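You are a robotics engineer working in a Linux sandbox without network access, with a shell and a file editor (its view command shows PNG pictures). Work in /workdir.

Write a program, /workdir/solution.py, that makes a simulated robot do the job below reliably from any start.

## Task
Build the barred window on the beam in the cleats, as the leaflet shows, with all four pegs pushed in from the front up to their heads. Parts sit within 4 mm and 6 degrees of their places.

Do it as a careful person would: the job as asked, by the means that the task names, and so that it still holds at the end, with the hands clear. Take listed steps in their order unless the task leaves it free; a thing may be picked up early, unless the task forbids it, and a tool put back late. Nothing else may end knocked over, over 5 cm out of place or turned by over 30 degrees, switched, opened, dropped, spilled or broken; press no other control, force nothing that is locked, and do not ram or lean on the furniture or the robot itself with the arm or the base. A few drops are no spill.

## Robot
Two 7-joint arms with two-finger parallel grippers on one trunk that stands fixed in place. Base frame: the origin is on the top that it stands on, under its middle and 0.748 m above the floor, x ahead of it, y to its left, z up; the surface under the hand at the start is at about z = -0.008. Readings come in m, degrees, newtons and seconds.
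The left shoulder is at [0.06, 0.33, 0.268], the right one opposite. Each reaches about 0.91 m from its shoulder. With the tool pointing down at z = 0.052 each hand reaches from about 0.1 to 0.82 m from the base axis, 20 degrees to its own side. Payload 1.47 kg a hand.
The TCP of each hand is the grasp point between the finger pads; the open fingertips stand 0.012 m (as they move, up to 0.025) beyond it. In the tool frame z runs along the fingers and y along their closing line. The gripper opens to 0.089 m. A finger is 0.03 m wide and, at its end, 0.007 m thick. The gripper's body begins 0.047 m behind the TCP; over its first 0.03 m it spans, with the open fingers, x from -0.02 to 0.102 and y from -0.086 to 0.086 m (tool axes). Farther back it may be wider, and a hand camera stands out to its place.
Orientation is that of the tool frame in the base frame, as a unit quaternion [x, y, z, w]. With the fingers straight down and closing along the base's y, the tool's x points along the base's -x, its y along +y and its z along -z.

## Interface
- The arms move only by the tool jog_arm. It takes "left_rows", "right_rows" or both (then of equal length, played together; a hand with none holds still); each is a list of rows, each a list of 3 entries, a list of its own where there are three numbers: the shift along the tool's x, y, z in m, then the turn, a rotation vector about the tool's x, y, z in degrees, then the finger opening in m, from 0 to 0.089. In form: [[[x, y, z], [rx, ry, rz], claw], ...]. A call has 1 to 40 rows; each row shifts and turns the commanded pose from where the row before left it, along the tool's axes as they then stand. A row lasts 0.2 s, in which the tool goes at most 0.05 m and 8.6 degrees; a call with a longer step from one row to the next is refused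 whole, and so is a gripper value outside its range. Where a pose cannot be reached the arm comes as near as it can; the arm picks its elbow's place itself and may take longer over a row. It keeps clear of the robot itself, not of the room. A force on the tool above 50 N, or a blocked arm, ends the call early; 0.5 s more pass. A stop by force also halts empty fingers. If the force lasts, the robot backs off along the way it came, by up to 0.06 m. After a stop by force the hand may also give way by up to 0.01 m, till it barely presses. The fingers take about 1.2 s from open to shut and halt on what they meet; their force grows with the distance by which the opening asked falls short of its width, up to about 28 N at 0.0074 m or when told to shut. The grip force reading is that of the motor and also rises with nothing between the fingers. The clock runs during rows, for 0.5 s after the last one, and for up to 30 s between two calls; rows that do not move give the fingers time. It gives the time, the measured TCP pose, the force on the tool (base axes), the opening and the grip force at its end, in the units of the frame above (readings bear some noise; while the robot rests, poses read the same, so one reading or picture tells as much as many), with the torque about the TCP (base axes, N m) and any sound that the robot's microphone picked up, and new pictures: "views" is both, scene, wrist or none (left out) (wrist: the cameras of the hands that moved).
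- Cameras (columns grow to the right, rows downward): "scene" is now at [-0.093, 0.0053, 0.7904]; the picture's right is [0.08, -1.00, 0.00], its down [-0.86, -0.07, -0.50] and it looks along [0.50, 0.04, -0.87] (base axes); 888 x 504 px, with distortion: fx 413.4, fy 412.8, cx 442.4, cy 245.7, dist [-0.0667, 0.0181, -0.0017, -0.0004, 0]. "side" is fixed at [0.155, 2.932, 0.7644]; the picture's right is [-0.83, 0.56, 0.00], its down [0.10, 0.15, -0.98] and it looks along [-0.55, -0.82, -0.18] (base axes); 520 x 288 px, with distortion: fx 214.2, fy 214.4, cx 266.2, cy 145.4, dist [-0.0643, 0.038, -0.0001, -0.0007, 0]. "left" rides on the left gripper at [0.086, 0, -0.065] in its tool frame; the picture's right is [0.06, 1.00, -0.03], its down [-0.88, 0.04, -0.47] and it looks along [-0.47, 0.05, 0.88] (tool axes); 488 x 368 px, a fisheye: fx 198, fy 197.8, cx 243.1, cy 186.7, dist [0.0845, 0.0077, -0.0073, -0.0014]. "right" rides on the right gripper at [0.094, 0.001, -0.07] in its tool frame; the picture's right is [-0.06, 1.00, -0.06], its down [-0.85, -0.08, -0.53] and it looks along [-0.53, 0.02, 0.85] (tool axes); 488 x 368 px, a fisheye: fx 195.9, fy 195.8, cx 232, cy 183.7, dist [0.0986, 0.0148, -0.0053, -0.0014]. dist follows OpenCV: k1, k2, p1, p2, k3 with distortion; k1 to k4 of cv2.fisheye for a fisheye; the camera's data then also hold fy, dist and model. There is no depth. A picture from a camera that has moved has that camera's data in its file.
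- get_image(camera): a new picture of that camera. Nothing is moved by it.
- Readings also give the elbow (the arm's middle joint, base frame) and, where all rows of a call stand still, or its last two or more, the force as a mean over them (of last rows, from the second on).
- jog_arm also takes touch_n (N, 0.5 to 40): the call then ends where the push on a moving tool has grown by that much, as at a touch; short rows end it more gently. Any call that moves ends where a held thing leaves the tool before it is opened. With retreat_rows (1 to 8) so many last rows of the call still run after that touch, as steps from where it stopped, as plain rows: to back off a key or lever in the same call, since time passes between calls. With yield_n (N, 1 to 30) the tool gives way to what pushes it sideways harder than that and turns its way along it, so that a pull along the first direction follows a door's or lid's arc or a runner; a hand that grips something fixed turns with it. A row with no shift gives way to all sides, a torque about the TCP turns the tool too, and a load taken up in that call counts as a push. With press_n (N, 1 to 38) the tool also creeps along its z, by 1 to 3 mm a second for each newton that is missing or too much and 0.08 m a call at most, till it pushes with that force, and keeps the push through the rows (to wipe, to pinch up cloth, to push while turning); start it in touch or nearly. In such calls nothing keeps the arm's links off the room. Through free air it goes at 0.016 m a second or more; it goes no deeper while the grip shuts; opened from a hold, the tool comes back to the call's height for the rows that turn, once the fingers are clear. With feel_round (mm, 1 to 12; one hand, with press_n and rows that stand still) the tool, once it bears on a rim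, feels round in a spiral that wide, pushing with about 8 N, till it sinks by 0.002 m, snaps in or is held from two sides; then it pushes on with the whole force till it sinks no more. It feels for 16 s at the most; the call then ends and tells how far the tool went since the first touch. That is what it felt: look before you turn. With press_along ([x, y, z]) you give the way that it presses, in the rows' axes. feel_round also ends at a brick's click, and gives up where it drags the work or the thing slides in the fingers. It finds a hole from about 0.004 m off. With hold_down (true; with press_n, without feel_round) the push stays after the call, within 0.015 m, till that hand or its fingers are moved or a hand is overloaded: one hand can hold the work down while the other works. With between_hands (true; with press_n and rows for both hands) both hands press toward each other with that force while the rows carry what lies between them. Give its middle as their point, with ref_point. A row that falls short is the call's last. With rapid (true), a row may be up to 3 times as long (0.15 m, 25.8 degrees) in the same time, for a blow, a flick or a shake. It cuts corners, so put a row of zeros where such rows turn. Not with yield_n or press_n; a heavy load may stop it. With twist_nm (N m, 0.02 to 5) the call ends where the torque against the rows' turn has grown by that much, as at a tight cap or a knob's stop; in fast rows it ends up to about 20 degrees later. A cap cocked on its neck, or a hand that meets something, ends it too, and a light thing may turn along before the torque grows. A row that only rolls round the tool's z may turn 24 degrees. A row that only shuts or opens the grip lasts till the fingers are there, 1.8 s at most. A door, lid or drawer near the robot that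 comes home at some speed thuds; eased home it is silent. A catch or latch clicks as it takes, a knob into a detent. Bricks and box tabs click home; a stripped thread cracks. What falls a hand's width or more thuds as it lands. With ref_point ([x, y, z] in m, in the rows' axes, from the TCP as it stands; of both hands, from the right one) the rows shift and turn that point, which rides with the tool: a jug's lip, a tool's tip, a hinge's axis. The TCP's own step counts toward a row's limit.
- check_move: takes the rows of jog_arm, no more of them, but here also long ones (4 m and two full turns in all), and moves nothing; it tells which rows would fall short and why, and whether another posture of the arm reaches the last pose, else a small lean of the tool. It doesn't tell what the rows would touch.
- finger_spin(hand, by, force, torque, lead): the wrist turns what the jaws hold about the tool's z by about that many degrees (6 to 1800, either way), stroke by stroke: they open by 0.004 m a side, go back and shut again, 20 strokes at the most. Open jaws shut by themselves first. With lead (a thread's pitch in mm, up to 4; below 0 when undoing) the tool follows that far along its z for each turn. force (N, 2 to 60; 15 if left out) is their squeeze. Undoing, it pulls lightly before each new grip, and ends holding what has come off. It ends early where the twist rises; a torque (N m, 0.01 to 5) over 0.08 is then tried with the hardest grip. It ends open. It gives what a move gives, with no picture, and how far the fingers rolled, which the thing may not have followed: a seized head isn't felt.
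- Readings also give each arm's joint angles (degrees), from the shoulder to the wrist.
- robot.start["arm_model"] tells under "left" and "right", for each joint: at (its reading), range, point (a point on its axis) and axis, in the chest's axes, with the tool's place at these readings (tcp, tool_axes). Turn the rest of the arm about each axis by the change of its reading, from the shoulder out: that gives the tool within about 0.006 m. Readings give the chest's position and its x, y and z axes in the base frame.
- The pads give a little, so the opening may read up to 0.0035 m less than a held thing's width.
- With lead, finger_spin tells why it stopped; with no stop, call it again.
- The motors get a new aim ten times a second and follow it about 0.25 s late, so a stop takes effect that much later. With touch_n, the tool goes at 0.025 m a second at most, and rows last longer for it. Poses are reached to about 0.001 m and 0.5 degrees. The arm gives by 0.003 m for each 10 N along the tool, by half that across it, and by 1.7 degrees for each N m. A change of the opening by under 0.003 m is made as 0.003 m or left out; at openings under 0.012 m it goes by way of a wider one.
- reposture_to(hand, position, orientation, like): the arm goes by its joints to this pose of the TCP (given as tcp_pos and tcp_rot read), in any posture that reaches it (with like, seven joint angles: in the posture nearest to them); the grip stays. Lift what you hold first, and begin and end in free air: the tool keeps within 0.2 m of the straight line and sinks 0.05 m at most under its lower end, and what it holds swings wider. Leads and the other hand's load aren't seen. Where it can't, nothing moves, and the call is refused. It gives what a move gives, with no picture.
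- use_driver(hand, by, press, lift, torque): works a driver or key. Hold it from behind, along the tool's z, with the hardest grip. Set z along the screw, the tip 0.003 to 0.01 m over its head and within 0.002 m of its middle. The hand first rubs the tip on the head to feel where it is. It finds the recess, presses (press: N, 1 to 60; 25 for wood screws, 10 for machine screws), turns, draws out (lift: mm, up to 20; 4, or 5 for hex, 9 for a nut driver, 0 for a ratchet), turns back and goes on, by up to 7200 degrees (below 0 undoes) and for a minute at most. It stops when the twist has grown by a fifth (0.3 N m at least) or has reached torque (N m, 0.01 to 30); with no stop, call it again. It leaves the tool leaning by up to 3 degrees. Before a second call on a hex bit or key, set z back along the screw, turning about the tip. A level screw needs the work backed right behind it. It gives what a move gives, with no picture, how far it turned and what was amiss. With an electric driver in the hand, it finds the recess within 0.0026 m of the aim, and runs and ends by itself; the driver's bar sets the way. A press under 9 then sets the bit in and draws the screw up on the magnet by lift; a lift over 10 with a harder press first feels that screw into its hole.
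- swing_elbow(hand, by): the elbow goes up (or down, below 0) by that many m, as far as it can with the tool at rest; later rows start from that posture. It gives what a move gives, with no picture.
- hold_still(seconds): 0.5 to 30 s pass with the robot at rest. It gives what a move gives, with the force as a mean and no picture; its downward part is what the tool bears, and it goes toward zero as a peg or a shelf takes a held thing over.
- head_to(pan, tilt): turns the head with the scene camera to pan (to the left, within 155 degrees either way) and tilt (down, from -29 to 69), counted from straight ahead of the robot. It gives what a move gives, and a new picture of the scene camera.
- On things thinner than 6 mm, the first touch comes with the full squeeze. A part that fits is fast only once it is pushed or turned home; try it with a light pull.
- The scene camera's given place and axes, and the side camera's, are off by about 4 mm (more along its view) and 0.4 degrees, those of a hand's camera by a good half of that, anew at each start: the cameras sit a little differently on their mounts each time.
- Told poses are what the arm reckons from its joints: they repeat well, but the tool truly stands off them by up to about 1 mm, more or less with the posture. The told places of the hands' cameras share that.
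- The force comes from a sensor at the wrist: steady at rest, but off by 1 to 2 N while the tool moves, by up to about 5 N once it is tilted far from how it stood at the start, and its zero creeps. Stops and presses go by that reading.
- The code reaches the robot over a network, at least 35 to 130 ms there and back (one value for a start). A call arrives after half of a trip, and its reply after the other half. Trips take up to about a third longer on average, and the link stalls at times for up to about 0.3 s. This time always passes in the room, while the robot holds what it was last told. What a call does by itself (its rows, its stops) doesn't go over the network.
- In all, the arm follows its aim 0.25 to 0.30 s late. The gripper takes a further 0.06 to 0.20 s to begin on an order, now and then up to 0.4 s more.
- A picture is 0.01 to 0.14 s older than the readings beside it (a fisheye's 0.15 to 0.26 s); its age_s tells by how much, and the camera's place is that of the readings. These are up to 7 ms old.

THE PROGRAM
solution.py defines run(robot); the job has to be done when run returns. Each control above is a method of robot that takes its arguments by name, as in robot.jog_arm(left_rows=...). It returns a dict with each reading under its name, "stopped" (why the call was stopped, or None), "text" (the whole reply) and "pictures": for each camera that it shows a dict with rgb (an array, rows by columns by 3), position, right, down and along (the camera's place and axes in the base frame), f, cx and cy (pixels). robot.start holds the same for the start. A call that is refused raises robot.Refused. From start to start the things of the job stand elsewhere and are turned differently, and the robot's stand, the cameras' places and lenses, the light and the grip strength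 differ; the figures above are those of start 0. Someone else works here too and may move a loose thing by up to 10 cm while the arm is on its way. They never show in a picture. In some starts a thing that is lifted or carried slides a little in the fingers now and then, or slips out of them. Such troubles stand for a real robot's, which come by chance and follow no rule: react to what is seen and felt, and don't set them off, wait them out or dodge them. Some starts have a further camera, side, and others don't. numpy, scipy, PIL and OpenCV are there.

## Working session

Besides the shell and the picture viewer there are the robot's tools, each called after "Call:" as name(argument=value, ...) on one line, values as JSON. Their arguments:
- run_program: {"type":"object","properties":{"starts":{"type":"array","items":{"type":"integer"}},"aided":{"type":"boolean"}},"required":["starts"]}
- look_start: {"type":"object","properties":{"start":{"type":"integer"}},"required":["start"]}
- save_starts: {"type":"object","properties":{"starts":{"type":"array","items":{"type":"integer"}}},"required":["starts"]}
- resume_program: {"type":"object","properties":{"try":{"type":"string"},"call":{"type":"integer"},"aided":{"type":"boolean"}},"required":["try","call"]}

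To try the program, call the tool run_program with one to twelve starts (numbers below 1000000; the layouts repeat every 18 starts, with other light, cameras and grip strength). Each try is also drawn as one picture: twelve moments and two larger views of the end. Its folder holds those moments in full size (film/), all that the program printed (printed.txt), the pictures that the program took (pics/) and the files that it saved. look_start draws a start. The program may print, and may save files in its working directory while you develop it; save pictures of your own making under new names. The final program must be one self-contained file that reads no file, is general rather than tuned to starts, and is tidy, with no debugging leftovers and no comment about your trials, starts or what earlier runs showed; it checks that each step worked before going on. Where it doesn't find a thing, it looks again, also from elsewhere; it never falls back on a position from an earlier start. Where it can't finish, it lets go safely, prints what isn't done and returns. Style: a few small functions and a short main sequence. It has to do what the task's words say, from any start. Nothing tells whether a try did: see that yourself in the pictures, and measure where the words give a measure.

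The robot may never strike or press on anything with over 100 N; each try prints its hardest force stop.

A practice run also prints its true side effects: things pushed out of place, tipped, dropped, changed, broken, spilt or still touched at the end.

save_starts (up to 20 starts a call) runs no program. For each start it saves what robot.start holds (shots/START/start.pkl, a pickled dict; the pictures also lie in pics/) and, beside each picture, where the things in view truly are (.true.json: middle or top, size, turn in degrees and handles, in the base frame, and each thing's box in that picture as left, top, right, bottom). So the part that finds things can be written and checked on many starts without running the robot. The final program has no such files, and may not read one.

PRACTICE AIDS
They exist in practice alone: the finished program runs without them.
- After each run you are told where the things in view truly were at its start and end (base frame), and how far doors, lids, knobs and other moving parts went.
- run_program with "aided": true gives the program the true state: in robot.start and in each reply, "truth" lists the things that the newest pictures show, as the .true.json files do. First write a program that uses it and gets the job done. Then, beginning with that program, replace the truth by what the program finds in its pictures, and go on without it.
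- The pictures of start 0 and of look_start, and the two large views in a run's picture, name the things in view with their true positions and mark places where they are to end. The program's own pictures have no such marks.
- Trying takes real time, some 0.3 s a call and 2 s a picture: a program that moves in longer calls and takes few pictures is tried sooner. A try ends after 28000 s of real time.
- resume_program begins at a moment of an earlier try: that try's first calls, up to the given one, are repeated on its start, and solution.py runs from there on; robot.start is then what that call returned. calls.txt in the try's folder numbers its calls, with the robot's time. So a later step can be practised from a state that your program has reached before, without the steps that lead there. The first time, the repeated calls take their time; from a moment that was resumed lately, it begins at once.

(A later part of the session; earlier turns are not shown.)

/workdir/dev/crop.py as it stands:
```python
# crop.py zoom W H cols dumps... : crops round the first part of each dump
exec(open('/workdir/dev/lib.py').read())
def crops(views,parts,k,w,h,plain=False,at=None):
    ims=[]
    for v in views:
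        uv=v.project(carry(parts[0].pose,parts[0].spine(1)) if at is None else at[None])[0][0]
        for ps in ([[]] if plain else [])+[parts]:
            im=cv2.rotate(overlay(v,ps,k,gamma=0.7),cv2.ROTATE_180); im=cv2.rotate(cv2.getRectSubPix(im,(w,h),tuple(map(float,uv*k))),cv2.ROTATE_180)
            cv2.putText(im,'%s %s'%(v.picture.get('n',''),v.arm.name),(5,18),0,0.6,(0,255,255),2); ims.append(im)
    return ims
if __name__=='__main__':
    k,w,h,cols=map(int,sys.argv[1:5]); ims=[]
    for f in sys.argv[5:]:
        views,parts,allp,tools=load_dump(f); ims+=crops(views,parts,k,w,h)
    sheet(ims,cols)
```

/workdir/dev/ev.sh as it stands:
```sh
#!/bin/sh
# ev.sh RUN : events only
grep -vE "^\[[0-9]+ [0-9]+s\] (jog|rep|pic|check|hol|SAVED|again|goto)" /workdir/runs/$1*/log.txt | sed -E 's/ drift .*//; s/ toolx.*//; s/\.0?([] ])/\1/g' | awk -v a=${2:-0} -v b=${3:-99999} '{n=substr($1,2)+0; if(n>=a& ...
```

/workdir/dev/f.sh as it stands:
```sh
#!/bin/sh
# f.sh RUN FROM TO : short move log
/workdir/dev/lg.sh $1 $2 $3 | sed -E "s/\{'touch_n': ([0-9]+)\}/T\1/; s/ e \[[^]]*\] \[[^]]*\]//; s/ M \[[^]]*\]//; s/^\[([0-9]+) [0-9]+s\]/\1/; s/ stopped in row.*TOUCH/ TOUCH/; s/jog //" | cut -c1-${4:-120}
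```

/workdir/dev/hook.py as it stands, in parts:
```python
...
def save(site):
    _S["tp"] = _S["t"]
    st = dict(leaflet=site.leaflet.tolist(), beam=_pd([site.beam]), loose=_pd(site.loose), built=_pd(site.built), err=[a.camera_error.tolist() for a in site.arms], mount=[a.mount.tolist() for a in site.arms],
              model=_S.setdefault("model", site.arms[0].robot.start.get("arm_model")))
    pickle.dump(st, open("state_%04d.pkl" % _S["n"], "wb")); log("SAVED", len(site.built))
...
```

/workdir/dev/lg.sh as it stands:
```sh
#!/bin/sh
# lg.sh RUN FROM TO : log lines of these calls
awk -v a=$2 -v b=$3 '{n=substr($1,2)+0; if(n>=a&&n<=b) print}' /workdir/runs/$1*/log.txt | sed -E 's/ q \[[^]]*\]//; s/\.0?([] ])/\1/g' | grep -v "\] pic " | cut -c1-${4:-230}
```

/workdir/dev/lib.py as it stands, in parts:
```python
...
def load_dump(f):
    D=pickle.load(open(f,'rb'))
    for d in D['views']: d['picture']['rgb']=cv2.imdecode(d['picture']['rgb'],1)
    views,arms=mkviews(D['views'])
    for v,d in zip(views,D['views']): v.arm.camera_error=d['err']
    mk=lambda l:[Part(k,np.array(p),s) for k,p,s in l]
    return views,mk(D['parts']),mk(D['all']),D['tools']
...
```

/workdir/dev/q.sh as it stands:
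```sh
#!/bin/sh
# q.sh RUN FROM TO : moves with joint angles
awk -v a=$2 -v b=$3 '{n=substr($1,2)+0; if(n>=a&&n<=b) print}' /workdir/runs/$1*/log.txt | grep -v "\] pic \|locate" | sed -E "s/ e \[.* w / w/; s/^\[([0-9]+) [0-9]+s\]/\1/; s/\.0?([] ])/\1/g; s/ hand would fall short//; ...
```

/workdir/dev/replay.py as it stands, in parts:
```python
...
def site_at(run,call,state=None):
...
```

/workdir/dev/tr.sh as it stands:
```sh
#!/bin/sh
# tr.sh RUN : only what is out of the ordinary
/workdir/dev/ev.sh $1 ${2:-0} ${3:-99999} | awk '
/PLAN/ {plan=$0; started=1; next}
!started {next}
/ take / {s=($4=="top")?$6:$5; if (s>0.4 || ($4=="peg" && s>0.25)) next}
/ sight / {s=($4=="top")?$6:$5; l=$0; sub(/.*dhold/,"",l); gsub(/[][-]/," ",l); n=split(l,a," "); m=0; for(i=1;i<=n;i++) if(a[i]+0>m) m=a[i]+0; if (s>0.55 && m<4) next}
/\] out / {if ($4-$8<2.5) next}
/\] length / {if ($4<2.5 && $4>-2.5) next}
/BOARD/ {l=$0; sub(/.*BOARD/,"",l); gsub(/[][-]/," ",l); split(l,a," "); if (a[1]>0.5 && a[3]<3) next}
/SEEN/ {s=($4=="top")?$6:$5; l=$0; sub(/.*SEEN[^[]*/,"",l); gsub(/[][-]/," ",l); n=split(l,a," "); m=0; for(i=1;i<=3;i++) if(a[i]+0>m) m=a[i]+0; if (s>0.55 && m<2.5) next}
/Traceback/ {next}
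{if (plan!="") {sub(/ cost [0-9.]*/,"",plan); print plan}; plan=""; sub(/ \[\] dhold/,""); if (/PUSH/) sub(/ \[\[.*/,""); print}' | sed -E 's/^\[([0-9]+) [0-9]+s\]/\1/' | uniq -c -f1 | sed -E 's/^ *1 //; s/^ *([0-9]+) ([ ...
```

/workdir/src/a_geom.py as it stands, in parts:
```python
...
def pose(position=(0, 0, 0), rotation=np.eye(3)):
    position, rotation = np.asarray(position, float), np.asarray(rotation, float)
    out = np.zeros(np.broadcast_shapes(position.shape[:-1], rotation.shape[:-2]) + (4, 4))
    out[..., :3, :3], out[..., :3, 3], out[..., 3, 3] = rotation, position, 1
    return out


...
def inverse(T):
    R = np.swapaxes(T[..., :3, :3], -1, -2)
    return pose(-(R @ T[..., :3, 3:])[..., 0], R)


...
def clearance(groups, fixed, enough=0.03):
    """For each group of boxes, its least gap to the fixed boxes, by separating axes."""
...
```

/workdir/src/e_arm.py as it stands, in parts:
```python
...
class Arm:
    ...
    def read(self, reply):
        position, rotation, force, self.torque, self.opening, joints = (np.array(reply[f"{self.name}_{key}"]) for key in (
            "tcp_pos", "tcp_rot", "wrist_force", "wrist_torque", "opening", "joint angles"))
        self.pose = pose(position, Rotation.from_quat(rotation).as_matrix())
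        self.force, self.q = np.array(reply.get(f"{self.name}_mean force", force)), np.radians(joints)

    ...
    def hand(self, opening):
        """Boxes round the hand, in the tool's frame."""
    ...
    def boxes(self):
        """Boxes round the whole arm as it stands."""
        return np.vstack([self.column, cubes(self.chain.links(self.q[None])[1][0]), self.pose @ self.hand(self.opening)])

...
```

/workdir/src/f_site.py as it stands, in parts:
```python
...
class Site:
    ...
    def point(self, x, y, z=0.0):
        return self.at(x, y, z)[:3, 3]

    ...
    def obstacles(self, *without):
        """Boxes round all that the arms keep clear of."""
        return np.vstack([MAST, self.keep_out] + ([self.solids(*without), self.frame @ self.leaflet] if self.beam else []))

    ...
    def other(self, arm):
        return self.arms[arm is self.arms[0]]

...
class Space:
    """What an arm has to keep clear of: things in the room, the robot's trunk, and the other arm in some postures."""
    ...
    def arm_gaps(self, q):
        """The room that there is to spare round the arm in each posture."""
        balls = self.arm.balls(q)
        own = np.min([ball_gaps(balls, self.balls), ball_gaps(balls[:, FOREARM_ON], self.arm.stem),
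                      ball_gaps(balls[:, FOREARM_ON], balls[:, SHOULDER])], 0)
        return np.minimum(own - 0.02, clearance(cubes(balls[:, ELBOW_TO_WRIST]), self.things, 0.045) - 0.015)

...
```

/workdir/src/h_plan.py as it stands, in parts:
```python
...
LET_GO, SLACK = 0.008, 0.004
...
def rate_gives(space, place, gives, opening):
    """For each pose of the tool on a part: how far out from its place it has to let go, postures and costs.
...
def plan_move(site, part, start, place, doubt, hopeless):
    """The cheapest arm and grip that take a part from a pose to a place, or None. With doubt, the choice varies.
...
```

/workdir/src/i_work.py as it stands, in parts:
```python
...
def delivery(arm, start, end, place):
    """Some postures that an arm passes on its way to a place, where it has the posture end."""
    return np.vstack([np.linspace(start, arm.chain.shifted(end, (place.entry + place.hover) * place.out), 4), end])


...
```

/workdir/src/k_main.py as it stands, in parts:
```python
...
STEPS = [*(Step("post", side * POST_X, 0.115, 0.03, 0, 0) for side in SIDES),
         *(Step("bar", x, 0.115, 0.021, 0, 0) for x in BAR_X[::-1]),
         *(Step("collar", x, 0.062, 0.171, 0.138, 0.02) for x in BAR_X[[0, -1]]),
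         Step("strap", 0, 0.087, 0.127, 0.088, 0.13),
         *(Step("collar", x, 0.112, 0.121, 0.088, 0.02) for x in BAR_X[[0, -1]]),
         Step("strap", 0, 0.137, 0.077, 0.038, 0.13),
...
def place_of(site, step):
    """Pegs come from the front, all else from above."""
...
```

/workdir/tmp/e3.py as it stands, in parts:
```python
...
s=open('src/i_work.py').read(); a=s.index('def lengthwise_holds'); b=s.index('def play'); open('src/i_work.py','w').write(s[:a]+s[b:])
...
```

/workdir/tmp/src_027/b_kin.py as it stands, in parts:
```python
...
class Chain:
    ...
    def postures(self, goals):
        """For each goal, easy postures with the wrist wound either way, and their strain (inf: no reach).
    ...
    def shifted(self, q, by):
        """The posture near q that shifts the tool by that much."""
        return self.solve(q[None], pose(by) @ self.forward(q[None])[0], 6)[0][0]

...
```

Call:
run_program(starts=[50,51,56,58])

```text
start 50: the program ran to its end; ended at 1586 s after 904 calls; force stops 0; side effects: none; picture: runs/028_start50/film.png
truly, at the start (base frame, m): teak window post middle [0.329, -0.147, 0.051], turned 82.0 degrees; teak window post middle [0.425, -0.252, 0.049], turned 125.0 degrees; grey window bar middle [0.185, 0.448, 0.093], turned 128.0 degrees; grey window bar middle [0.245, 0.456, 0.093], turned -55.0 degrees; grey window bar middle [0.304, 0.463, 0.093], turned -1.0 degrees; grey window bar middle [0.193, 0.383, 0.093], turned 40.0 degrees; grey window bar middle [0.253, 0.391, 0.093], turned -75.0 degrees; grey window bar middle [0.313, 0.399, 0.093], turned -89.0 degrees; black bar collar middle [0.27, -0.159, 0.02], turned -172.0 degrees; black bar collar middle [0.176, -0.081, 0.012], turned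 103.0 degrees; black tie strap middle [0.422, 0.268, 0.016], turned -85.0 degrees; black bar collar middle [0.238, -0.349, 0.012], turned -109.0 degrees; black bar collar middle [0.343, -0.292, 0.02], turned 79.0 degrees; black tie strap middle [0.462, -0.027, 0.016], turned 84.0 degrees; teak top beam middle [0.383, 0.103, 0.018], turned 96.0 degrees; bamboo peg middle [0.209, 0.179, 0.007], turned -113.0 degrees
truly, at the end (base frame, m): teak window post middle [0.31, -0.05, 0.107], turned 97.0 degrees; teak window post middle [0.27, 0.253, 0.107], turned -83.0 degrees; grey window bar middle [0.277, 0.201, 0.106], turned 99.0 degrees; grey window bar middle [0.288, 0.121, 0.106], turned -128.0 degrees; grey window bar middle [0.283, 0.161, 0.106], turned -15.0 degrees; grey window bar middle [0.298, 0.042, 0.106], turned 71.0 degrees; grey window bar middle [0.303, 0.003, 0.106], turned -123.0 degrees; grey window bar middle [0.293, 0.082, 0.106], turned -90.0 degrees; black bar collar middle [0.302, 0.003, 0.104], turned 3.0 degrees; black bar collar middle [0.278, 0.201, 0.057], turned -176.0 degrees; black tie strap middle [0.289, 0.102, 0.127], turned -83.0 degrees; black bar collar middle [0.277, 0.201, 0.104], turned -132.0 degrees; black bar collar middle [0.302, 0.002, 0.057], turned 94.0 degrees; black tie strap middle [0.289, 0.101, 0.081], turned 97.0 degrees; teak top beam middle [0.29, 0.102, 0.195], turned 97.0 degrees; bamboo peg middle [0.209, 0.179, 0.007], turned -113.0 degrees
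olution.py", line 1759, in run
    persist(site, build_in, step)
    ~~~~~~~^^^^^^^^^^^^^^^^^^^^^^
  File "solution.py", line 1747, in persist
    raise Trouble("gave up")
<run_path>.Trouble: gave up

built 15 calls 904 robot 1586s real 1620s cpu 381s

start 51: the program ran to its end; ended at 2007 s after 1339 calls; force stops 0; side effects: none; picture: runs/028_start51/film.png
truly, at the start (base frame, m): teak window post middle [0.407, -0.192, 0.099], turned 80.0 degrees; teak window post middle [0.294, -0.484, 0.009], turned -109.0 degrees; grey window bar middle [0.346, 0.414, 0.095], turned 10.0 degrees; grey window bar middle [0.406, 0.404, 0.095], turned 56.0 degrees; grey window bar middle [0.467, 0.394, 0.095], turned 158.0 degrees; grey window bar middle [0.335, 0.349, 0.095], turned 148.0 degrees; grey window bar middle [0.395, 0.339, 0.095], turned -8.0 degrees; grey window bar middle [0.456, 0.328, 0.095], turned -105.0 degrees; black bar collar middle [0.233, -0.181, 0.021], turned -80.0 degrees; black bar collar middle [0.142, -0.105, 0.013], turned 15.0 degrees; black tie strap middle [0.519, 0.162, 0.016], turned 86.0 degrees; black bar collar middle [0.187, -0.368, 0.013], turned -171.0 degrees; black bar collar middle [0.249, -0.396, 0.001], turned 169.0 degrees; black tie strap middle [0.477, -0.13, 0.016], turned 79.0 degrees; teak top beam middle [0.427, 0.038, 0.019], turned 85.0 degrees; bamboo peg middle [0.289, 0.144, 0.008], turned -119.0 degrees
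truly, at the end (base frame, m): teak window post middle [0.373, 0.198, 0.109], turned 80.0 degrees; teak window post middle [0.32, -0.109, 0.109], turned -100.0 degrees; grey window bar middle [0.357, 0.105, 0.108], turned 5.0 degrees; grey window bar middle [0.35, 0.065, 0.108], turned -23.0 degrees; grey window bar middle [0.343, 0.025, 0.108], turned 155.0 degrees; grey window bar middle [0.336, -0.015, 0.108], turned -109.0 degrees; black bar collar middle [0.33, -0.055, 0.059], turned -16.0 degrees; black bar collar middle [0.364, 0.145, 0.059], turned 60.0 degrees; black tie strap middle [0.347, 0.044, 0.13], turned 80.0 degrees; black bar collar middle [0.364, 0.144, 0.106], turned -140.0 degrees; black bar collar middle [0.33, -0.056, 0.106], turned -89.0 degrees; black tie strap middle [0.347, 0.045, 0.082], turned 80.0 degrees; teak top beam middle [0.347, 0.045, 0.199], turned 80.0 degrees; bamboo peg middle [0.364, 0.2, 0.195], turned -100.0 degrees; bamboo peg middle [0.312, -0.107, 0.023], turned -100.0 degrees; bamboo peg middle [0.312, -0.108, 0.195], turned -99.0 degrees
built 19 calls 1337 robot 2006s real 2618s cpu 231s

start 56: the program ran to its end; ended at 1794 s after 1244 calls; force stops 0; side effects: none; picture: runs/028_start56/film.png
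truly, at the start (base frame, m): teak window post middle [0.632, -0.382, 0.017], turned -165.0 degrees; teak window post middle [0.369, -0.624, 0.015], turned 102.0 degrees; grey window bar middle [0.213, 0.168, 0.094], turned 120.0 degrees; grey window bar middle [0.271, 0.183, 0.094], turned -12.0 degrees; grey window bar middle [0.329, 0.198, 0.094], turned -158.0 degrees; grey window bar middle [0.229, 0.105, 0.094], turned -68.0 degrees; grey window bar middle [0.287, 0.12, 0.094], turned -99.0 degrees; grey window bar middle [0.345, 0.135, 0.094], turned 156.0 degrees; black bar collar middle [0.236, -0.386, 0.014], turned -61.0 degrees; black bar collar middle [0.369, -0.394, 0.022], turned -76.0 degrees; black tie strap middle [0.476, 0.012, 0.018], turned -84.0 degrees; black bar collar middle [0.409, -0.548, 0.022], turned -127.0 degrees; black bar collar middle [0.459, -0.511, 0.022], turned 158.0 degrees; black tie strap middle [0.541, -0.259, 0.018], turned 105.0 degrees; teak top beam middle [0.442, -0.131, 0.02], turned 103.0 degrees; bamboo peg middle [0.272, -0.091, 0.009], turned -88.0 degrees
truly, at the end (base frame, m): teak window post middle [0.324, -0.014, 0.108], turned 105.0 degrees; teak window post middle [0.401, -0.31, 0.108], turned 105.0 degrees; grey window bar middle [0.347, -0.104, 0.107], turned 165.0 degrees; grey window bar middle [0.357, -0.142, 0.107], turned 38.0 degrees; grey window bar middle [0.338, -0.066, 0.107], turned -151.0 degrees; grey window bar middle [0.377, -0.219, 0.107], turned -82.0 degrees; grey window bar middle [0.388, -0.258, 0.107], turned -57.0 degrees; grey window bar middle [0.367, -0.181, 0.107], turned 141.0 degrees; black bar collar middle [0.338, -0.065, 0.059], turned -60.0 degrees; black bar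 collar middle [0.338, -0.066, 0.105], turned -36.0 degrees; black tie strap middle [0.363, -0.162, 0.082], turned -75.0 degrees; black bar collar middle [0.388, -0.258, 0.105], turned -144.0 degrees; black bar collar middle [0.388, -0.258, 0.059], turned -127.0 degrees; black tie strap middle [0.364, -0.162, 0.129], turned 105.0 degrees; teak top beam middle [0.363, -0.162, 0.196], turned 105.0 degrees; bamboo peg middle [0.316, -0.016, 0.024], turned -75.0 degrees
built 19 calls 1242 robot 1794s real 2416s cpu 199s

start 58: the program ran to its end; ended at 2166 s after 1161 calls; force stops 0; side effects: none; picture: runs/028_start58/film.png
truly, at the start (base frame, m): teak window post middle [0.369, -0.144, 0.1], turned 141.0 degrees; teak window post middle [0.403, -0.265, 0.019], turned 101.0 degrees; grey window bar middle [0.304, 0.475, 0.096], turned -36.0 degrees; grey window bar middle [0.364, 0.467, 0.096], turned 44.0 degrees; grey window bar middle [0.424, 0.458, 0.096], turned 57.0 degrees; grey window bar middle [0.294, 0.41, 0.096], turned 47.0 degrees; grey window bar middle [0.355, 0.402, 0.096], turned 176.0 degrees; grey window bar middle [0.415, 0.393, 0.096], turned 103.0 degrees; black bar collar middle [0.236, -0.091, 0.023], turned 63.0 degrees; black bar collar middle [0.2, 0.004, 0.023], turned -71.0 degrees; black tie strap middle [0.487, 0.236, 0.018], turned -94.0 degrees; black bar collar middle [0.169, -0.229, 0.023], turned -145.0 degrees; black bar collar middle [0.047, -0.208, 0.014], turned 71.0 degrees; black tie strap middle [0.446, -0.054, 0.018], turned 88.0 degrees; teak top beam middle [0.4, 0.109, 0.021], turned 80.0 degrees; bamboo peg middle [0.255, 0.212, 0.01], turned -87.0 degrees
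truly, at the end (base frame, m): teak window post middle [0.334, 0.263, 0.11], turned -98.0 degrees; teak window post middle [0.29, -0.043, 0.11], turned 82.0 degrees; grey window bar middle [0.315, 0.13, 0.109], turned 40.0 degrees; black tie strap middle [0.311, 0.11, 0.13], turned -98.0 degrees; black tie strap middle [0.312, 0.11, 0.084], turned 82.0 degrees; teak top beam middle [0.312, 0.11, 0.199], turned 82.0 degrees; bamboo peg middle [0.524, 0.438, 0.008], turned -122.0 degrees; bamboo peg middle [0.344, 0.627, 0.0], turned -112.0 degrees; bamboo peg middle [0.427, -0.397, 0.0], turned 69.0 degrees; blue brush handle middle [0.402, 0.728, -0.185], turned -98.0 degrees; brush job board middle [0.307, 0.403, -0.193], turned -98.0 degrees; window job board middle [0.35, 0.104, 0.019], turned -98.0 degrees
globals().get("LIMIT", 700): raise RuntimeError("no progress")
                                                                             ^^^^^^^^^^^^^^^^^^^^^^^^^^^^^^^^^
RuntimeError: no progress

built 15 calls 1161 robot 2166s real 2301s cpu 561s
```

```bash
cd /workdir; sed -i 's#^/BOARD/ {#/\\] length / {if ($4<2.5 \&\& $4>-2.5) next}\n/BOARD/ {#' dev/tr.sh; for s in 50 58 51 56; do echo "== $s"; dev/tr.sh 028_start$s | grep -v "locate\|File\|\^\^" | sed -E 's/NOWAY (left|right) .*/NOWAY \1/' | uniq -c -f1 | sed -E 's/^ *1 //; s/^ +//' | cut -c1-110 | head -42; done
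```

```text
== 50
71 PLAN post right from [.251 .006 .05] to [-.153 0 .107] tilts 39 45
80 TROUBLE the fingers missed a post
104 PLAN post right from [.276 .008 .033] to [-.153 0 .107] tilts 28 60
116 TROUBLE the fingers missed a post
434 PLAN bar left from [-.359 0 .093] to [-.02 0 .107] tilts 1 0
449 NOWAY right
599 PLAN collar left from [.255 -.054 .02] to [.1 0 .058] tilts 1 0
611 take collar .05 [-1.6 .9 -0] .0
611 TROUBLE a collar is no longer where it was
902 PLAN peg right from [-.03 -.1 .006] to [-.153 -.031 .022] tilts 12 12
904 TROUBLE there is no place for the hand
904 PLAN peg right from [-.03 -.1 .006] to [-.153 -.031 .022] tilts 12 12
904 TROUBLE there is no place for the hand
904 PLAN peg right from [-.03 -.1 .006] to [-.153 -.031 .022] tilts 12 12
904 TROUBLE there is no place for the hand
904 PLAN peg right from [-.03 -.1 .006] to [-.153 -.031 .022] tilts 12 12
904 TROUBLE there is no place for the hand
904 PLAN peg right from [-.03 -.1 .006] to [-.153 -.031 .022] tilts 12 12
904 TROUBLE there is no place for the hand
904 PLAN peg right from [-.03 -.1 .006] to [-.153 -.031 .022] tilts 12 12
904 TROUBLE there is no place for the hand
904 PLAN peg right from [-.03 -.1 .006] to [-.153 -.031 .022] tilts 12 12
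904 TROUBLE there is no place for the hand
904 PLAN peg right from [-.03 -.1 .006] to [-.153 -.031 .022] tilts 12 12
904 TROUBLE there is no place for the hand
904 PLAN peg right from [-.03 -.1 .006] to [-.153 -.031 .022] tilts 12 12
904 TROUBLE there is no place for the hand
904 PLAN peg right from [-.03 -.1 .006] to [-.153 -.031 .022] tilts 12 12
904 TROUBLE there is no place for the hand
904 PLAN peg right from [-.03 -.1 .006] to [-.153 -.031 .022] tilts 12 12
904 TROUBLE there is no place for the hand
904 PLAN peg right from [-.03 -.1 .006] to [-.153 -.031 .022] tilts 12 12
904 TROUBLE there is no place for the hand
904 PLAN peg right from [-.03 -.1 .006] to [-.153 -.031 .022] tilts 12 12
904 TROUBLE there is no place for the hand
904 PLAN peg right from [-.03 -.1 .006] to [-.153 -.031 .022] tilts 12 12
904 TROUBLE there is no place for the hand
904 PLAN peg right from [-.03 -.1 .006] to [-.153 -.031 .022] tilts 12 12
904 TROUBLE there is no place for the hand
904 PLAN peg right from [-.03 -.1 .006] to [-.153 -.031 .022] tilts 12 12
904 TROUBLE there is no place for the hand
904 PLAN peg right from [-.03 -.1 .006] to [-.153 -.031 .022] tilts 12 12
== 58
177 PLAN top beam left from [-.012 .087 .019] to [-.509 -.18 .01] tilts 0 0
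187 TROUBLE the arm was stopped on its way
222 PLAN bar left from [-.297 0 .093] to [.101 0 .108] tilts 1 0
236 TROUBLE the arm was stopped on its way
258 PLAN bar left from [-.295 -.061 .093] to [.101 0 .108] tilts 0 0
274 NOWAY right
295 PLAN bar left from [-.296 .061 .093] to [.06 -0 .108] tilts 0 0
313 NOWAY right
355 PLAN bar left from [-.364 -.002 .097] to [.02 0 .108] tilts 1 0
382 length -3.3
671 PLAN collar left from [.353 -.218 .011] to [-.101 0 .105] tilts 16 15
677 NOWAY left
677 TROUBLE there is no free way
677 PLAN collar left from [.353 -.218 .011] to [-.101 0 .105] tilts 2 0
678 NOWAY left
678 TROUBLE there is no free way
752 PLAN strap left from [-.15 .154 .016] to [0 -0 .128] tilts 0 0
788 SEEN strap .77 [-.4 -2.5 .1] [-.5 -0 .1]
847 PLAN peg left from [.079 -.092 .007] to [-.155 -.031 .022] tilts 52 52
863 NOWAY left
2 866 NOWAY right
866 NO WATCHER
3 866 NOWAY right
866 NO WATCHER
4 866 NOWAY right
867 NO WATCHER
869 sight peg .59 [1.5 -1.5 2.5] [.9 -4.3 -.5]
869 TROUBLE the peg can't be brought to its place as it is held
873 TROUBLE the arm was stopped on its way
980 PLAN peg left from [-.089 -.094 .007] to [-.155 -.031 .022] tilts 51 52
992 TROUBLE the arm was stopped on its way
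1017 PLAN peg left from [.036 -.077 .007] to [-.155 -.031 .022] tilts 54 52
1028 NOWAY left
1038 TROUBLE the peg can't be brought to its place as it is held
1100 PLAN peg left from [.138 .119 .006] to [-.155 -.031 .022] tilts 52 52
1125 TROUBLE the peg can't be brought to its place as it is held
== 51
138 PLAN post left from [.532 .04 .007] to [.156 0 .109] tilts 45 45
155 TROUBLE the fingers missed a post
246 PLAN bar left from [-.296 -0 .093] to [.102 0 .109] tilts 1 0
261 NOWAY right
387 PLAN bar left from [-.364 -.061 .096] to [-.061 0 .109] tilts 0 0
405 NOWAY right
411 length -2.8
427 PLAN bar left from [-.369 .063 .094] to [-.102 0 .109] tilts 3 0
439 take bar .33 [-2.7 -2 -.1] 6.4
439 TROUBLE a bar is no longer where it was
812 PLAN top beam right from [.588 .14 .011] to [0 0 .198] tilts 0 0
837 sight top beam .89 [4.4 .4 -.7] [-.6 -.2 .1]
882 PLAN peg right from [.072 -.094 .007] to [-.156 -.031 .023] tilts 19 20
912 sight peg .54 [2.1 .8 -.5] [.7 -1.5 .6]
934 SEEN peg .67 [.6 -18.1 1.5] [-.9 -.5 -.2]
934 PUSH right 1.2
984 NOWAY right
987 PLAN peg right from [-.028 -.094 .007] to [.156 -.031 .023] tilts 21 20
1037 SEEN peg .69 [.7 -13.5 .1] [.5 -.6 -.1]
1037 PUSH left 1
1093 PLAN peg right from [-.096 -.093 .005] to [-.156 -.031 .195] tilts 12 12
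1149 SEEN peg .68 [.2 -20.7 -.2] [.3 .3 1.1]
1149 PUSH right .8
3 1197 NOWAY left
1212 PLAN peg left from [.005 -.084 .006] to [.156 -.031 .195] tilts 12 12
1274 SEEN peg .64 [.1 -16.3 -.9] [2.4 0 -.3]
1274 PUSH right .7
== 56
298 PLAN bar left from [-.359 .001 .094] to [-.02 0 .106] tilts 2 0
304 take bar .36 [1 -.4 -.1] 2.5
337 PLAN bar left from [-.356 -.06 .097] to [-.06 0 .106] tilts 1 0
356 sight bar .78 [-2.1 .3 4.3] [-.2 .8 -0]
358 length -4.3
373 PLAN bar left from [-.357 .061 .098] to [-.1 0 .106] tilts 1 0
389 sight bar .72 [-3.4 .6 7.1] [.1 1.5 -0]
391 length -5.4
791 PLAN peg left from [-.096 -.09 .007] to [-.153 -.031 .022] tilts 19 20
845 SEEN peg .67 [-.1 -14.7 -.4] [.5 -.6 -.8]
845 PUSH left 1
907 PLAN peg left from [.02 -.091 .006] to [.153 -.031 .022] tilts 21 20
934 sight peg .57 [.1 -.3 -2.3] [-.4 4.7 -.6]
962 SEEN peg .74 [-.4 -8.3 -1] [2.1 -.2 -.1]
962 PUSH right 1.5
1010 PLAN peg right from [-.03 -.089 .006] to [-.153 -.031 .191] tilts 2 0
1060 SEEN peg .73 [.2 -19.3 -1.7] [1.7 .1 1.6]
1060 PUSH left .8
1122 PLAN peg right from [.079 -.091 .006] to [.153 -.031 .191] tilts 10 0
1174 SEEN peg .67 [-.4 -21.1 -.5] [.7 -1 -.4]
1174 PUSH right .8
```

```bash
cd /workdir && dev/q.sh 028_start50 893 904 150 | head -16; cat > tmp/d1.py <<'EOF'
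exec(open('/workdir/dev/replay.py').read())
site=site_at('028_start50',904); L,R=site.arms
place=place_of(site,STEPS[15]); part=min((p for p in site.loose if p.kind=='peg'),key=lambda p:np.linalg.norm(p.centre-site.point(-.03,-.1)))
plan=plan_move(site,part,part.pose,place,0,set()); arm=plan.arm; print(arm.name,plan.cost)
coming=np.vstack([plan.q_take, delivery(arm, arm.chain.shifted(plan.q_take, .033*Z), plan.q_give, plan.place)])
o=site.other(arm); qs=np.tile(o.q,(9,1)); qs[:,0]=np.radians(np.arange(-160,161,40))
for q in coming:
    print(np.degrees(q).round(), (Space(site,o,site.obstacles(),q[None]).arm_gaps(qs)*1000).round(), (Space(site,arm,site.obstacles()).arm_gaps(q[None])*1000).round())
EOF
python tmp/d1.py; dev/f.sh 028_start50 74 80 | grep -v goto; dev/f.sh 028_start50 111 116| grep -v goto;  dev/f.sh 028_start51 150 155| grep -v goto
```

```text
893 jog left 2 {'touch_n': 40} p [0.4 -2.1 207.3] t0 w46.4 q [43 -28 2 147 1 61 141]
893 out 0.6 of 28 goal 0 15
894 jog left 1 p [0.8 -1.9 207.5] t0 w53.9 q [43 -28 2 146 1 61 142]
895 jog left 9 p [0.4 -2 281.1] t0 w53.9 q [43 -30 2 136 1 74 142]
895 goto left 0 0.1 2027 1034
897 jog left 2 p [0.3 -1.9 330.2] t0 w53.9 q [42 -30 2 128 1 82 141]
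898 rep left 0 p [-46.6 102.5 328.9] t42 w53.9 q [14 3 -5 101 26 110 39]
900 jog left 3 p [-46.5 101.6 318.4] t42 w53.9 q [14 3 -5 102 26 109 38]
901 goto right 0.1 -0.1 1795 795
902 SEEN top beam 0.95 [-0.4 -0.9 -0] [-0.2 0 0]
902 SAVED 15
902 PLAN peg right cost 3.8 from [-0.03 -0.1 0.006] to [-0.153 -0.031 0.022] tilts 12 12 toolx [-0 -1 -0.2] [81 19 -2 130 -21 32 -75] [81 34 -3 102 -1
902 goto right 0 0 112 182
904 jog right 16 p [467.2 251.5 367.5] t0 w30.7 q [-4 14 5 77 -1 89 -120]
904 TROUBLE there is no place for the hand
904 PLAN peg right cost 4.1 from [-0.03 -0.1 0.006] to [-0.153 -0.031 0.022] tilts 12 12 toolx [-0 -1 -0.2] [81 19 -2 130 -21 32 -75] [81 34 -3 102 -1
right 3.853447869465763
[ 81.  19.  -2. 130. -21.  32. -75.] [ 30.  30.  30.  30.  30.  25. -70. -80.  30.] [30.]
[ 80.  14.  -1. 129. -19.  37. -77.] [ 30.  30.  30.  30.  30.  21. -73. -80.  30.] [30.]
[ 82.  20.  -2. 122. -18.  38. -81.] [ 30.  30.  30.   7.   8.  30. -82. -80.  30.] [30.]
[ 84.  26.  -2. 114. -17.  39. -86.] [ 30.  30.  12. -29. -27.  16. -71. -80.  30.] [29.]
[ 86.  32.  -2. 106. -16.  41. -91.] [ -3.  -3. -17. -62. -60. -14. -80. -80.  -3.] [-7.]
[ 81.  34.  -3. 102. -15.  41. -96.] [ 21.  21. -26. -48. -14.  21. -89. -80.  21.] [8.]
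74 right 20 p [253.6 -24.4 155] t39 F [0.2 -0 -0.6] w 58.9
75 take post 0.59 [-0.6 0.1 0] 0.1
76 right 1 p [253.6 -24.4 155] t39 F [0.2 -0 -0.8] w 58.9
77 right 23 T6 p [252.4 -25.5 110.1] t39 F [0.2 -0 -0.6] w 58.9 TOUCH
78 right 1 p [253.3 -25.4 111.4] t39 F [-0.1 0.1 -1] w 58.9
79 right 1 p [253.2 -25.4 111.4] t39 F [0.1 -0.1 -0.8] w 58.9
80 right 18 T10 p [253.3 -26 202.1] t39 F [0 0.2 -0.9] w 58.9
80 TROUBLE the fingers missed a post
111 take post 0.64 [-0.1 -0 -0.1] 0.2
112 right 1 p [272.4 8.5 129.8] t28 F [0.3 -0 -0.3] w 58.9
113 right 23 T6 p [270.6 8.5 62.8] t28 F [-1.7 -0.4 0.5] w 59.2 TOUCH
114 right 1 p [270.8 8.2 63.6] t28 F [-2.3 -0.5 -0.1] w 59.7
115 right 1 p [270.8 8.2 63.6] t28 F [-2.3 -0.5 0.1] w 59.7
116 right 18 T10 p [271.5 8 153] t28 F [0.3 -0.1 -0.6] w 58.9
116 TROUBLE the fingers missed a post
150 take post 0.72 [-0.2 1.7 -0.2] 0.0
151 left 1 p [469.2 55.1 108.7] t45 F [0.2 0.3 -0.2] w 60.8
152 left 23 T6 p [469.5 54.7 17.9] t45 F [0.2 0.6 -0] w 60.8
153 left 1 p [469.4 54.9 18.8] t45 F [-0.2 -0.7 2.3] w 0.0
154 left 1 p [469.3 54.9 16.9] t45 F [0.1 0.5 -0.2] w 60.3
155 left 19 T10 p [467.5 55.4 106.8] t45 F [0.4 0.3 0.1] w 60.3
155 TROUBLE the fingers missed a post
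```

```bash
cd /workdir && python - <<'EOF'
from PIL import Image
im=Image.open('runs/028_start51/film.png'); print(im.size); w,h=im.size
im.crop((0,int(h*0.6),w,h)).save('tmp/m2.png')
EOF
```

```text
(1280, 1000)
```

View /workdir/tmp/m2.png

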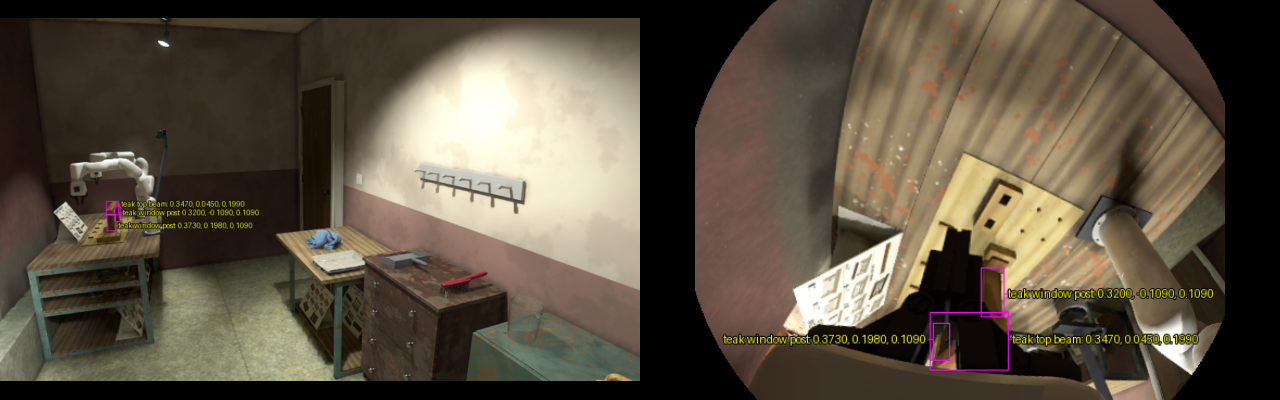

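```bash
cd /workdir && dev/q.sh 028_start58 855 874 210 | grep -v "goto\|NOWAY right" | uniq -f1 | sed -E "s/\['left rows? //; s/'left joints allow.*//"; echo; dev/q.sh 028_start58 989 992 210 | grep -v goto;  echo; dev/q.sh 028_start58 1026 1038 210 | grep -v "goto\|NOWAY right" | uniq -f1; dev/q.sh 028_start58 1115 1125 210 | grep -v "goto\|NOWAY right" | uniq -f1; cd runs/028_start58; ls v_08[5-9]* v_1*; python ../../dev/crop.py 3 330 400 6 v_0869.pkl v_1*.pkl
```

```text
855 jog left 1 p [-56 91.4 327.7] t40 w21.5 q [19 9 -7 92 24 112 36]
856 rep left 0 p [59 -94.9 326.8] t52 w21.5 q [39 -67 -4 165 46 57 -74]
858 jog left 8 p [59.5 -94.8 62.6] t52 w21.5 q [94 -79 -126 172 -114 22 -14]
859 take peg 0.28 [-1.2 1.3 -0.1] 3.0
860 jog left 1 p [58.5 -95 63.2] t52 w21.5 q [96 -76 -124 171 -107 20 -21]
861 jog left 9 {'touch_n': 6} p [58.3 -95.7 29.7] t52 w21.5 q [99 -81 -133 167 -116 21 -19]
862 jog left 1 p [58.4 -95.7 29.7] t52 w15.1 q [99 -81 -133 167 -116 21 -19]
863 jog left 3 p [58.4 -95.5 62.5] t52 w15.1 q [96 -76 -125 171 -107 20 -20]
863 NOWAY left [-27 3 1 158 46 64 -163] [0.012 0.03]
865 jog left 34 p [-344.1 165.7 242.9] t27 w15.1 q [87 -2 -87 117 -32 67 89]
866 jog left 33 p [-173.5 -85.5 45.9] t52 w15.1 q [-117 -83 93 156 77 134 164]
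866 NO WATCHER
867 check right ["right: row 11, 12, 13, 14, 15 (row 11: meet the robot's body; short by 0.029 m and 7 degrees; another posture)"]
867 NO WATCHER
869 sight peg 0.59 [] dhold [1.5 -1.5 2.5] [0.9 -4.3 -0.5] drift [[0 0 0]]
869 TROUBLE the peg can't be brought to its place as it is held
870 jog left 1 p [-173.4 -85.2 46.1] t52 w15.1 q [-117 -83 92 156 77 134 164]
871 check left ["left: row 2, 3, 4, 5, 6 (row 2: meet the robot's body; short by 0.151 m and 0 degrees; another posture)"]
873 jog left 25 p [-289 80 211.4] t15 w0 q [-114 -76 62 130 70 114 108] stopped in row 16 (left hand): the held thing left the tool; the commanded pose is now the measured one ['heard: thud']
873 TROUBLE the arm was stopped on its way
874 jog left 1 p [-288.8 80.1 211.3] t15 w0 q [-114 -76 62 130 70 114 108]

989 jog left 3 p [-109.8 -98.4 62.5] t51 w15.1 q [73 -80 -94 160 133 -42 122]
991 jog left 25 p [-233.3 238.6 461.9] t118 w15.1 q [86 -82 -73 128 68 28 175]
992 jog left 24 p [-185.2 -92.8 175.2] t53 w15.1 q [57 86 -112 150 48 148 154] stopped in row 21 (left hand): the arm was blocked (upper arm on something outside); the commanded pose is now the measured one ['t
992 TROUBLE the arm was stopped on its way

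1026 jog left 9 {'touch_n': 6} p [36.5 -99.9 29.4] t53 w22.9 q [78 4 13 164 -82 55 171]
1027 jog left 1 p [36.6 -100 29.4] t53 w14.8 q [78 4 13 164 -82 55 171]
1028 jog left 3 p [36.9 -100.2 62.1] t53 w14.8 q [78 -6 14 167 -75 55 161]
1028 NOWAY left [62 74 -87 152 78 126 172] [0.015 0.017]
1030 jog left 23 p [-274.9 -150.6 522.3] t34 w14.8 q [80 -72 3 115 -46 135 17]
1031 jog left 22 p [-174.5 -84.8 46] t52 w14.8 q [38 -93 -108 161 -56 79 -85]
1033 jog right 1 p [394.8 346.8 365.1] t0 w30.7 q [1 14 -1 77 0 90 -60]
1034 rep right 0 p [-54.8 -93.5 327.1] t50 w30.7 q [30 -20 45 139 30 8 -15]
1036 jog right 8 p [-55 -92.6 85] t50 w30.7 q [-67 -31 137 147 -10 -40 29]
1038 sight peg 0.69 [] dhold [1.4 -0.8 0.2] [-0 -3.4 1] drift [[0 0 0]]
1038 TROUBLE the peg can't be brought to its place as it is held
1115 jog left 3 p [159 115.7 61.7] t52 w14.8 q [45 60 32 66 -52 110 156]
1117 jog left 27 p [-180.4 -1.6 280.9] t50 w14.8 q [-28 4 47 109 -11 118 -1]
1118 jog left 27 p [-176.2 -84.4 44.6] t52 w14.8 q [-35 0 5 162 43 64 -165]
1120 jog right 1 p [532.9 105.3 365.2] t0 w22.9 q [-16 -34 -3 124 -2 89 2]
1121 rep right 0 p [-72.4 -108.3 327.9] t43 w22.9 q [40 -14 33 132 15 18 172]
1123 jog right 7 p [-72.5 -108.3 144.6] t43 w22.9 q [-96 -10 172 143 8 -16 176]
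1125 sight peg 0.73 [] dhold [2.2 -1.6 -1.1] [-0.5 -3.8 0.7] drift [[0 0 0]]
1125 TROUBLE the peg can't be brought to its place as it is held
v_0869.pkl
v_1038.pkl
v_1125.pkl
```

View /workdir/tmp/m.png

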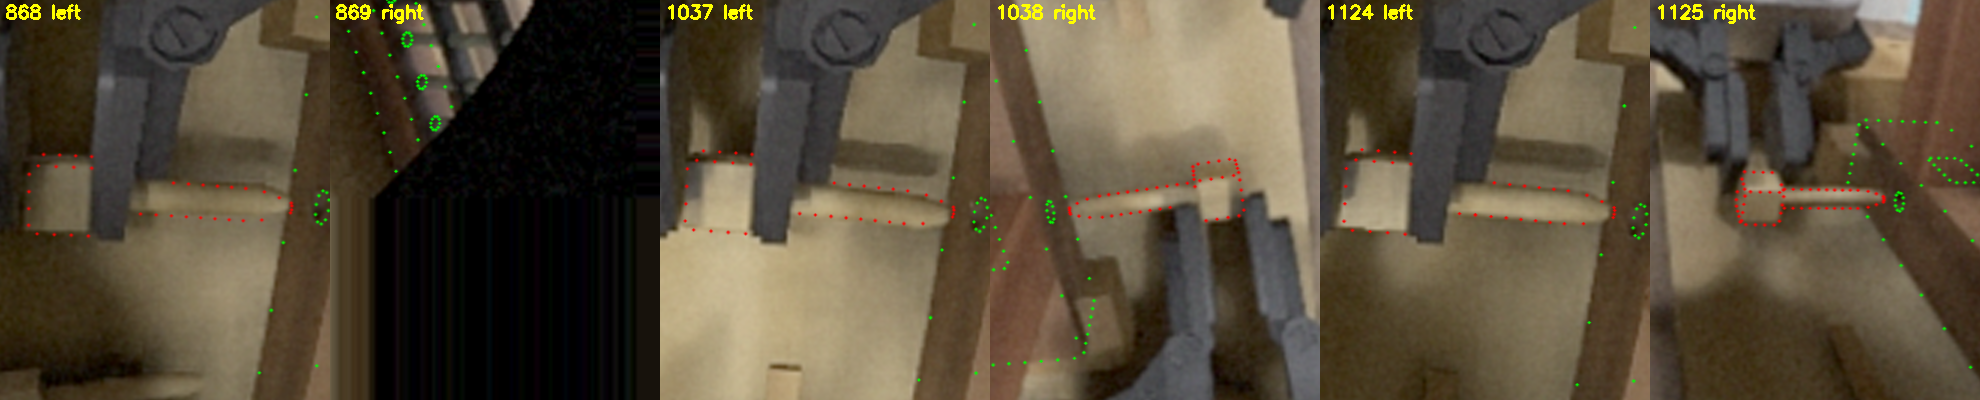

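```bash
cd /workdir && cat > tmp/d2.py <<'EOF'
exec(open('/workdir/dev/replay.py').read())
site=site_at('028_start58',1125); arm=site.arms[0]; place=place_of(site,STEPS[15])
views,parts,allp,tools=load_dump('runs/028_start58/v_1125.pkl'); site.loose=[p for p in allp if p.kind=='peg']; arm.load=parts[0]
sp=Space(site,arm,site.obstacles()); W=inverse(site.beam.pose)
for hold in (tools['left'][1],inverse(tools['left'][0])@parts[0].pose):
    arm.hold=hold; give=inverse(hold); print(rate_gives(sp,place,give[None],arm.opening)[::2])
    for out in (.057,.045,.036,.033,.03,.024):
        T=pose(out*place.out)@place.seat@give; H=T@arm.hand(arm.opening+LET_GO)
        g=clearance(H[:,None],sp.boxes); j=clearance(sp.boxes[:,None],H).argmin(); q,s=arm.chain.postures(T[None])
        print(out,'hand',g.argmin(),round(1000*g.min(),1),(W@sp.boxes[j])[:3,3].round(3),np.degrees(q[0,0]).round(),s.round(1),(sp.arm_gaps(q[0])*1000).round())
EOF
python tmp/d2.py; cd runs/028_start50; python ../../dev/crop.py 2 400 400 3 t_0075.pkl t_0111.pkl ../028_start51/t_0150.pkl; grep -h "PLAN post" log.txt ../028_start51/log.txt | cut -c1-200
```

```text
(array([0.018]), array([[1.8289, 3.9354]]))
0.057 hand 2 7.0 [-0.329  0.     0.019] [ -30.   -1.   -1.  163.   43.   64. -165.] [[0.4 2. ]] [30. 10.]
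0.045 hand 2 7.0 [-0.329  0.     0.019] [ -29.    1.   -1.  162.   44.   64. -164.] [[0.4 2.2]] [30. 15.]
0.036 hand 6 6.1 [-0.155 -0.     0.108] [ -28.    2.   -0.  160.   45.   64. -164.] [[0.3 2.1]] [30. 20.]
0.033 hand 6 3.2 [ 0.    -0.     0.019] [ -28.    2.    0.  160.   45.   64. -164.] [[0.3 inf]] [30. 30.]
0.03 hand 6 3.2 [ 0.    -0.     0.019] [ -28.    2.    0.  159.   46.   64. -164.] [[0.3 2. ]] [30. 21.]
0.024 hand 6 3.2 [ 0.    -0.     0.019] [ -27.    3.    1.  158.   46.   64. -163.] [[0.3 2. ]] [30. 19.]
(array([0.054]), array([[inf, inf]]))
0.057 hand 2 -2.1 [-0.329  0.     0.019] [ -34.    4.    1.  161.   43.   66. -167.] [[0.5 1.8]] [30. 30.]
0.045 hand 2 -2.1 [-0.329  0.     0.019] [ -33.    5.    2.  160.   44.   66. -167.] [[0.5 1.8]] [30. 30.]
0.036 hand 2 -2.1 [-0.329  0.     0.019] [ -33.    6.    2.  159.   45.   66. -166.] [[0.4 1.8]] [30. 30.]
0.033 hand 2 -2.1 [-0.329  0.     0.019] [ -33.    6.    2.  158.   45.   66. -166.] [[0.4 1.9]] [30. 30.]
0.03 hand 2 -2.1 [-0.329  0.     0.019] [ -32.    6.    3.  158.   46.   66. -166.] [[0.4 1.9]] [30. 30.]
0.024 hand 2 -2.1 [-0.329  0.     0.019] [ -32.    7.    3.  157.   46.   66. -165.] [[0.4 1.9]] [30. 30.]
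[71 115s] PLAN post right cost 1.9 from [0.251 0.006 0.05] to [-0.153 0. 0.107] tilts 39 45 toolx [0.7 -0. -0.7] [54. -13. 1. 166. -69. 41. 79.] [64. 20. 5. 117. 83. 19. 75.]
[104 202s] PLAN post right cost 2.2 from [0.276 0.008 0.033] to [-0.153 0. 0.107] tilts 28 60 toolx [-0.5 0. 0.9] [41. 9. 0. 141. -22. 54. 16.] [52. 40. -2. 117. -61. -47. 24.]
[200 381s] PLAN post left cost 1.9 from [0.368 0.088 0.049] to [-0.153 0. 0.107] tilts 30 60 toolx [0. 0.5 -0.9] [41. 61. 6. 55. 26. 71. -111.] [7. 10. -1. 127. 12. 102. 9.]
[250 481s] PLAN post left cost 2.4 from [0.26 -0. 0.022] to [0.153 0. 0.107] tilts 30 60 toolx [0. 0.5 -0.9] [75. 37. -4. 101. -34. 54. 127.] [34. 40. 3. 92. 36. 97. 32.]
[81 103s] PLAN post left cost 0.1 from [0.224 0.102 0.099] to [-0.156 0. 0.109] tilts 0 0 toolx [-1. 0. -0.] [56. 34. 0. 81. -0. 64. 137.] [23. -21. -0. 148. 0. 53. 103.]
[138 215s] PLAN post left cost 2.1 from [0.532 0.04 0.007] to [0.156 0. 0.109] tilts 45 45 toolx [-0.7 0. -0.7] [58. 71. 14. 53. 41. 34. -84.] [51. -1. -1. 137. 74. 34. 69.]
[178 295s] PLAN post right cost 2.5 from [0.612 0.035 0.007] to [0.156 0. 0.109] tilts 60 30 toolx [0.9 -0. -0.5] [8. 21. -8. 147. -58. 64. 167.] [31. -38. -2. 165. 36. 39. 103.]
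```

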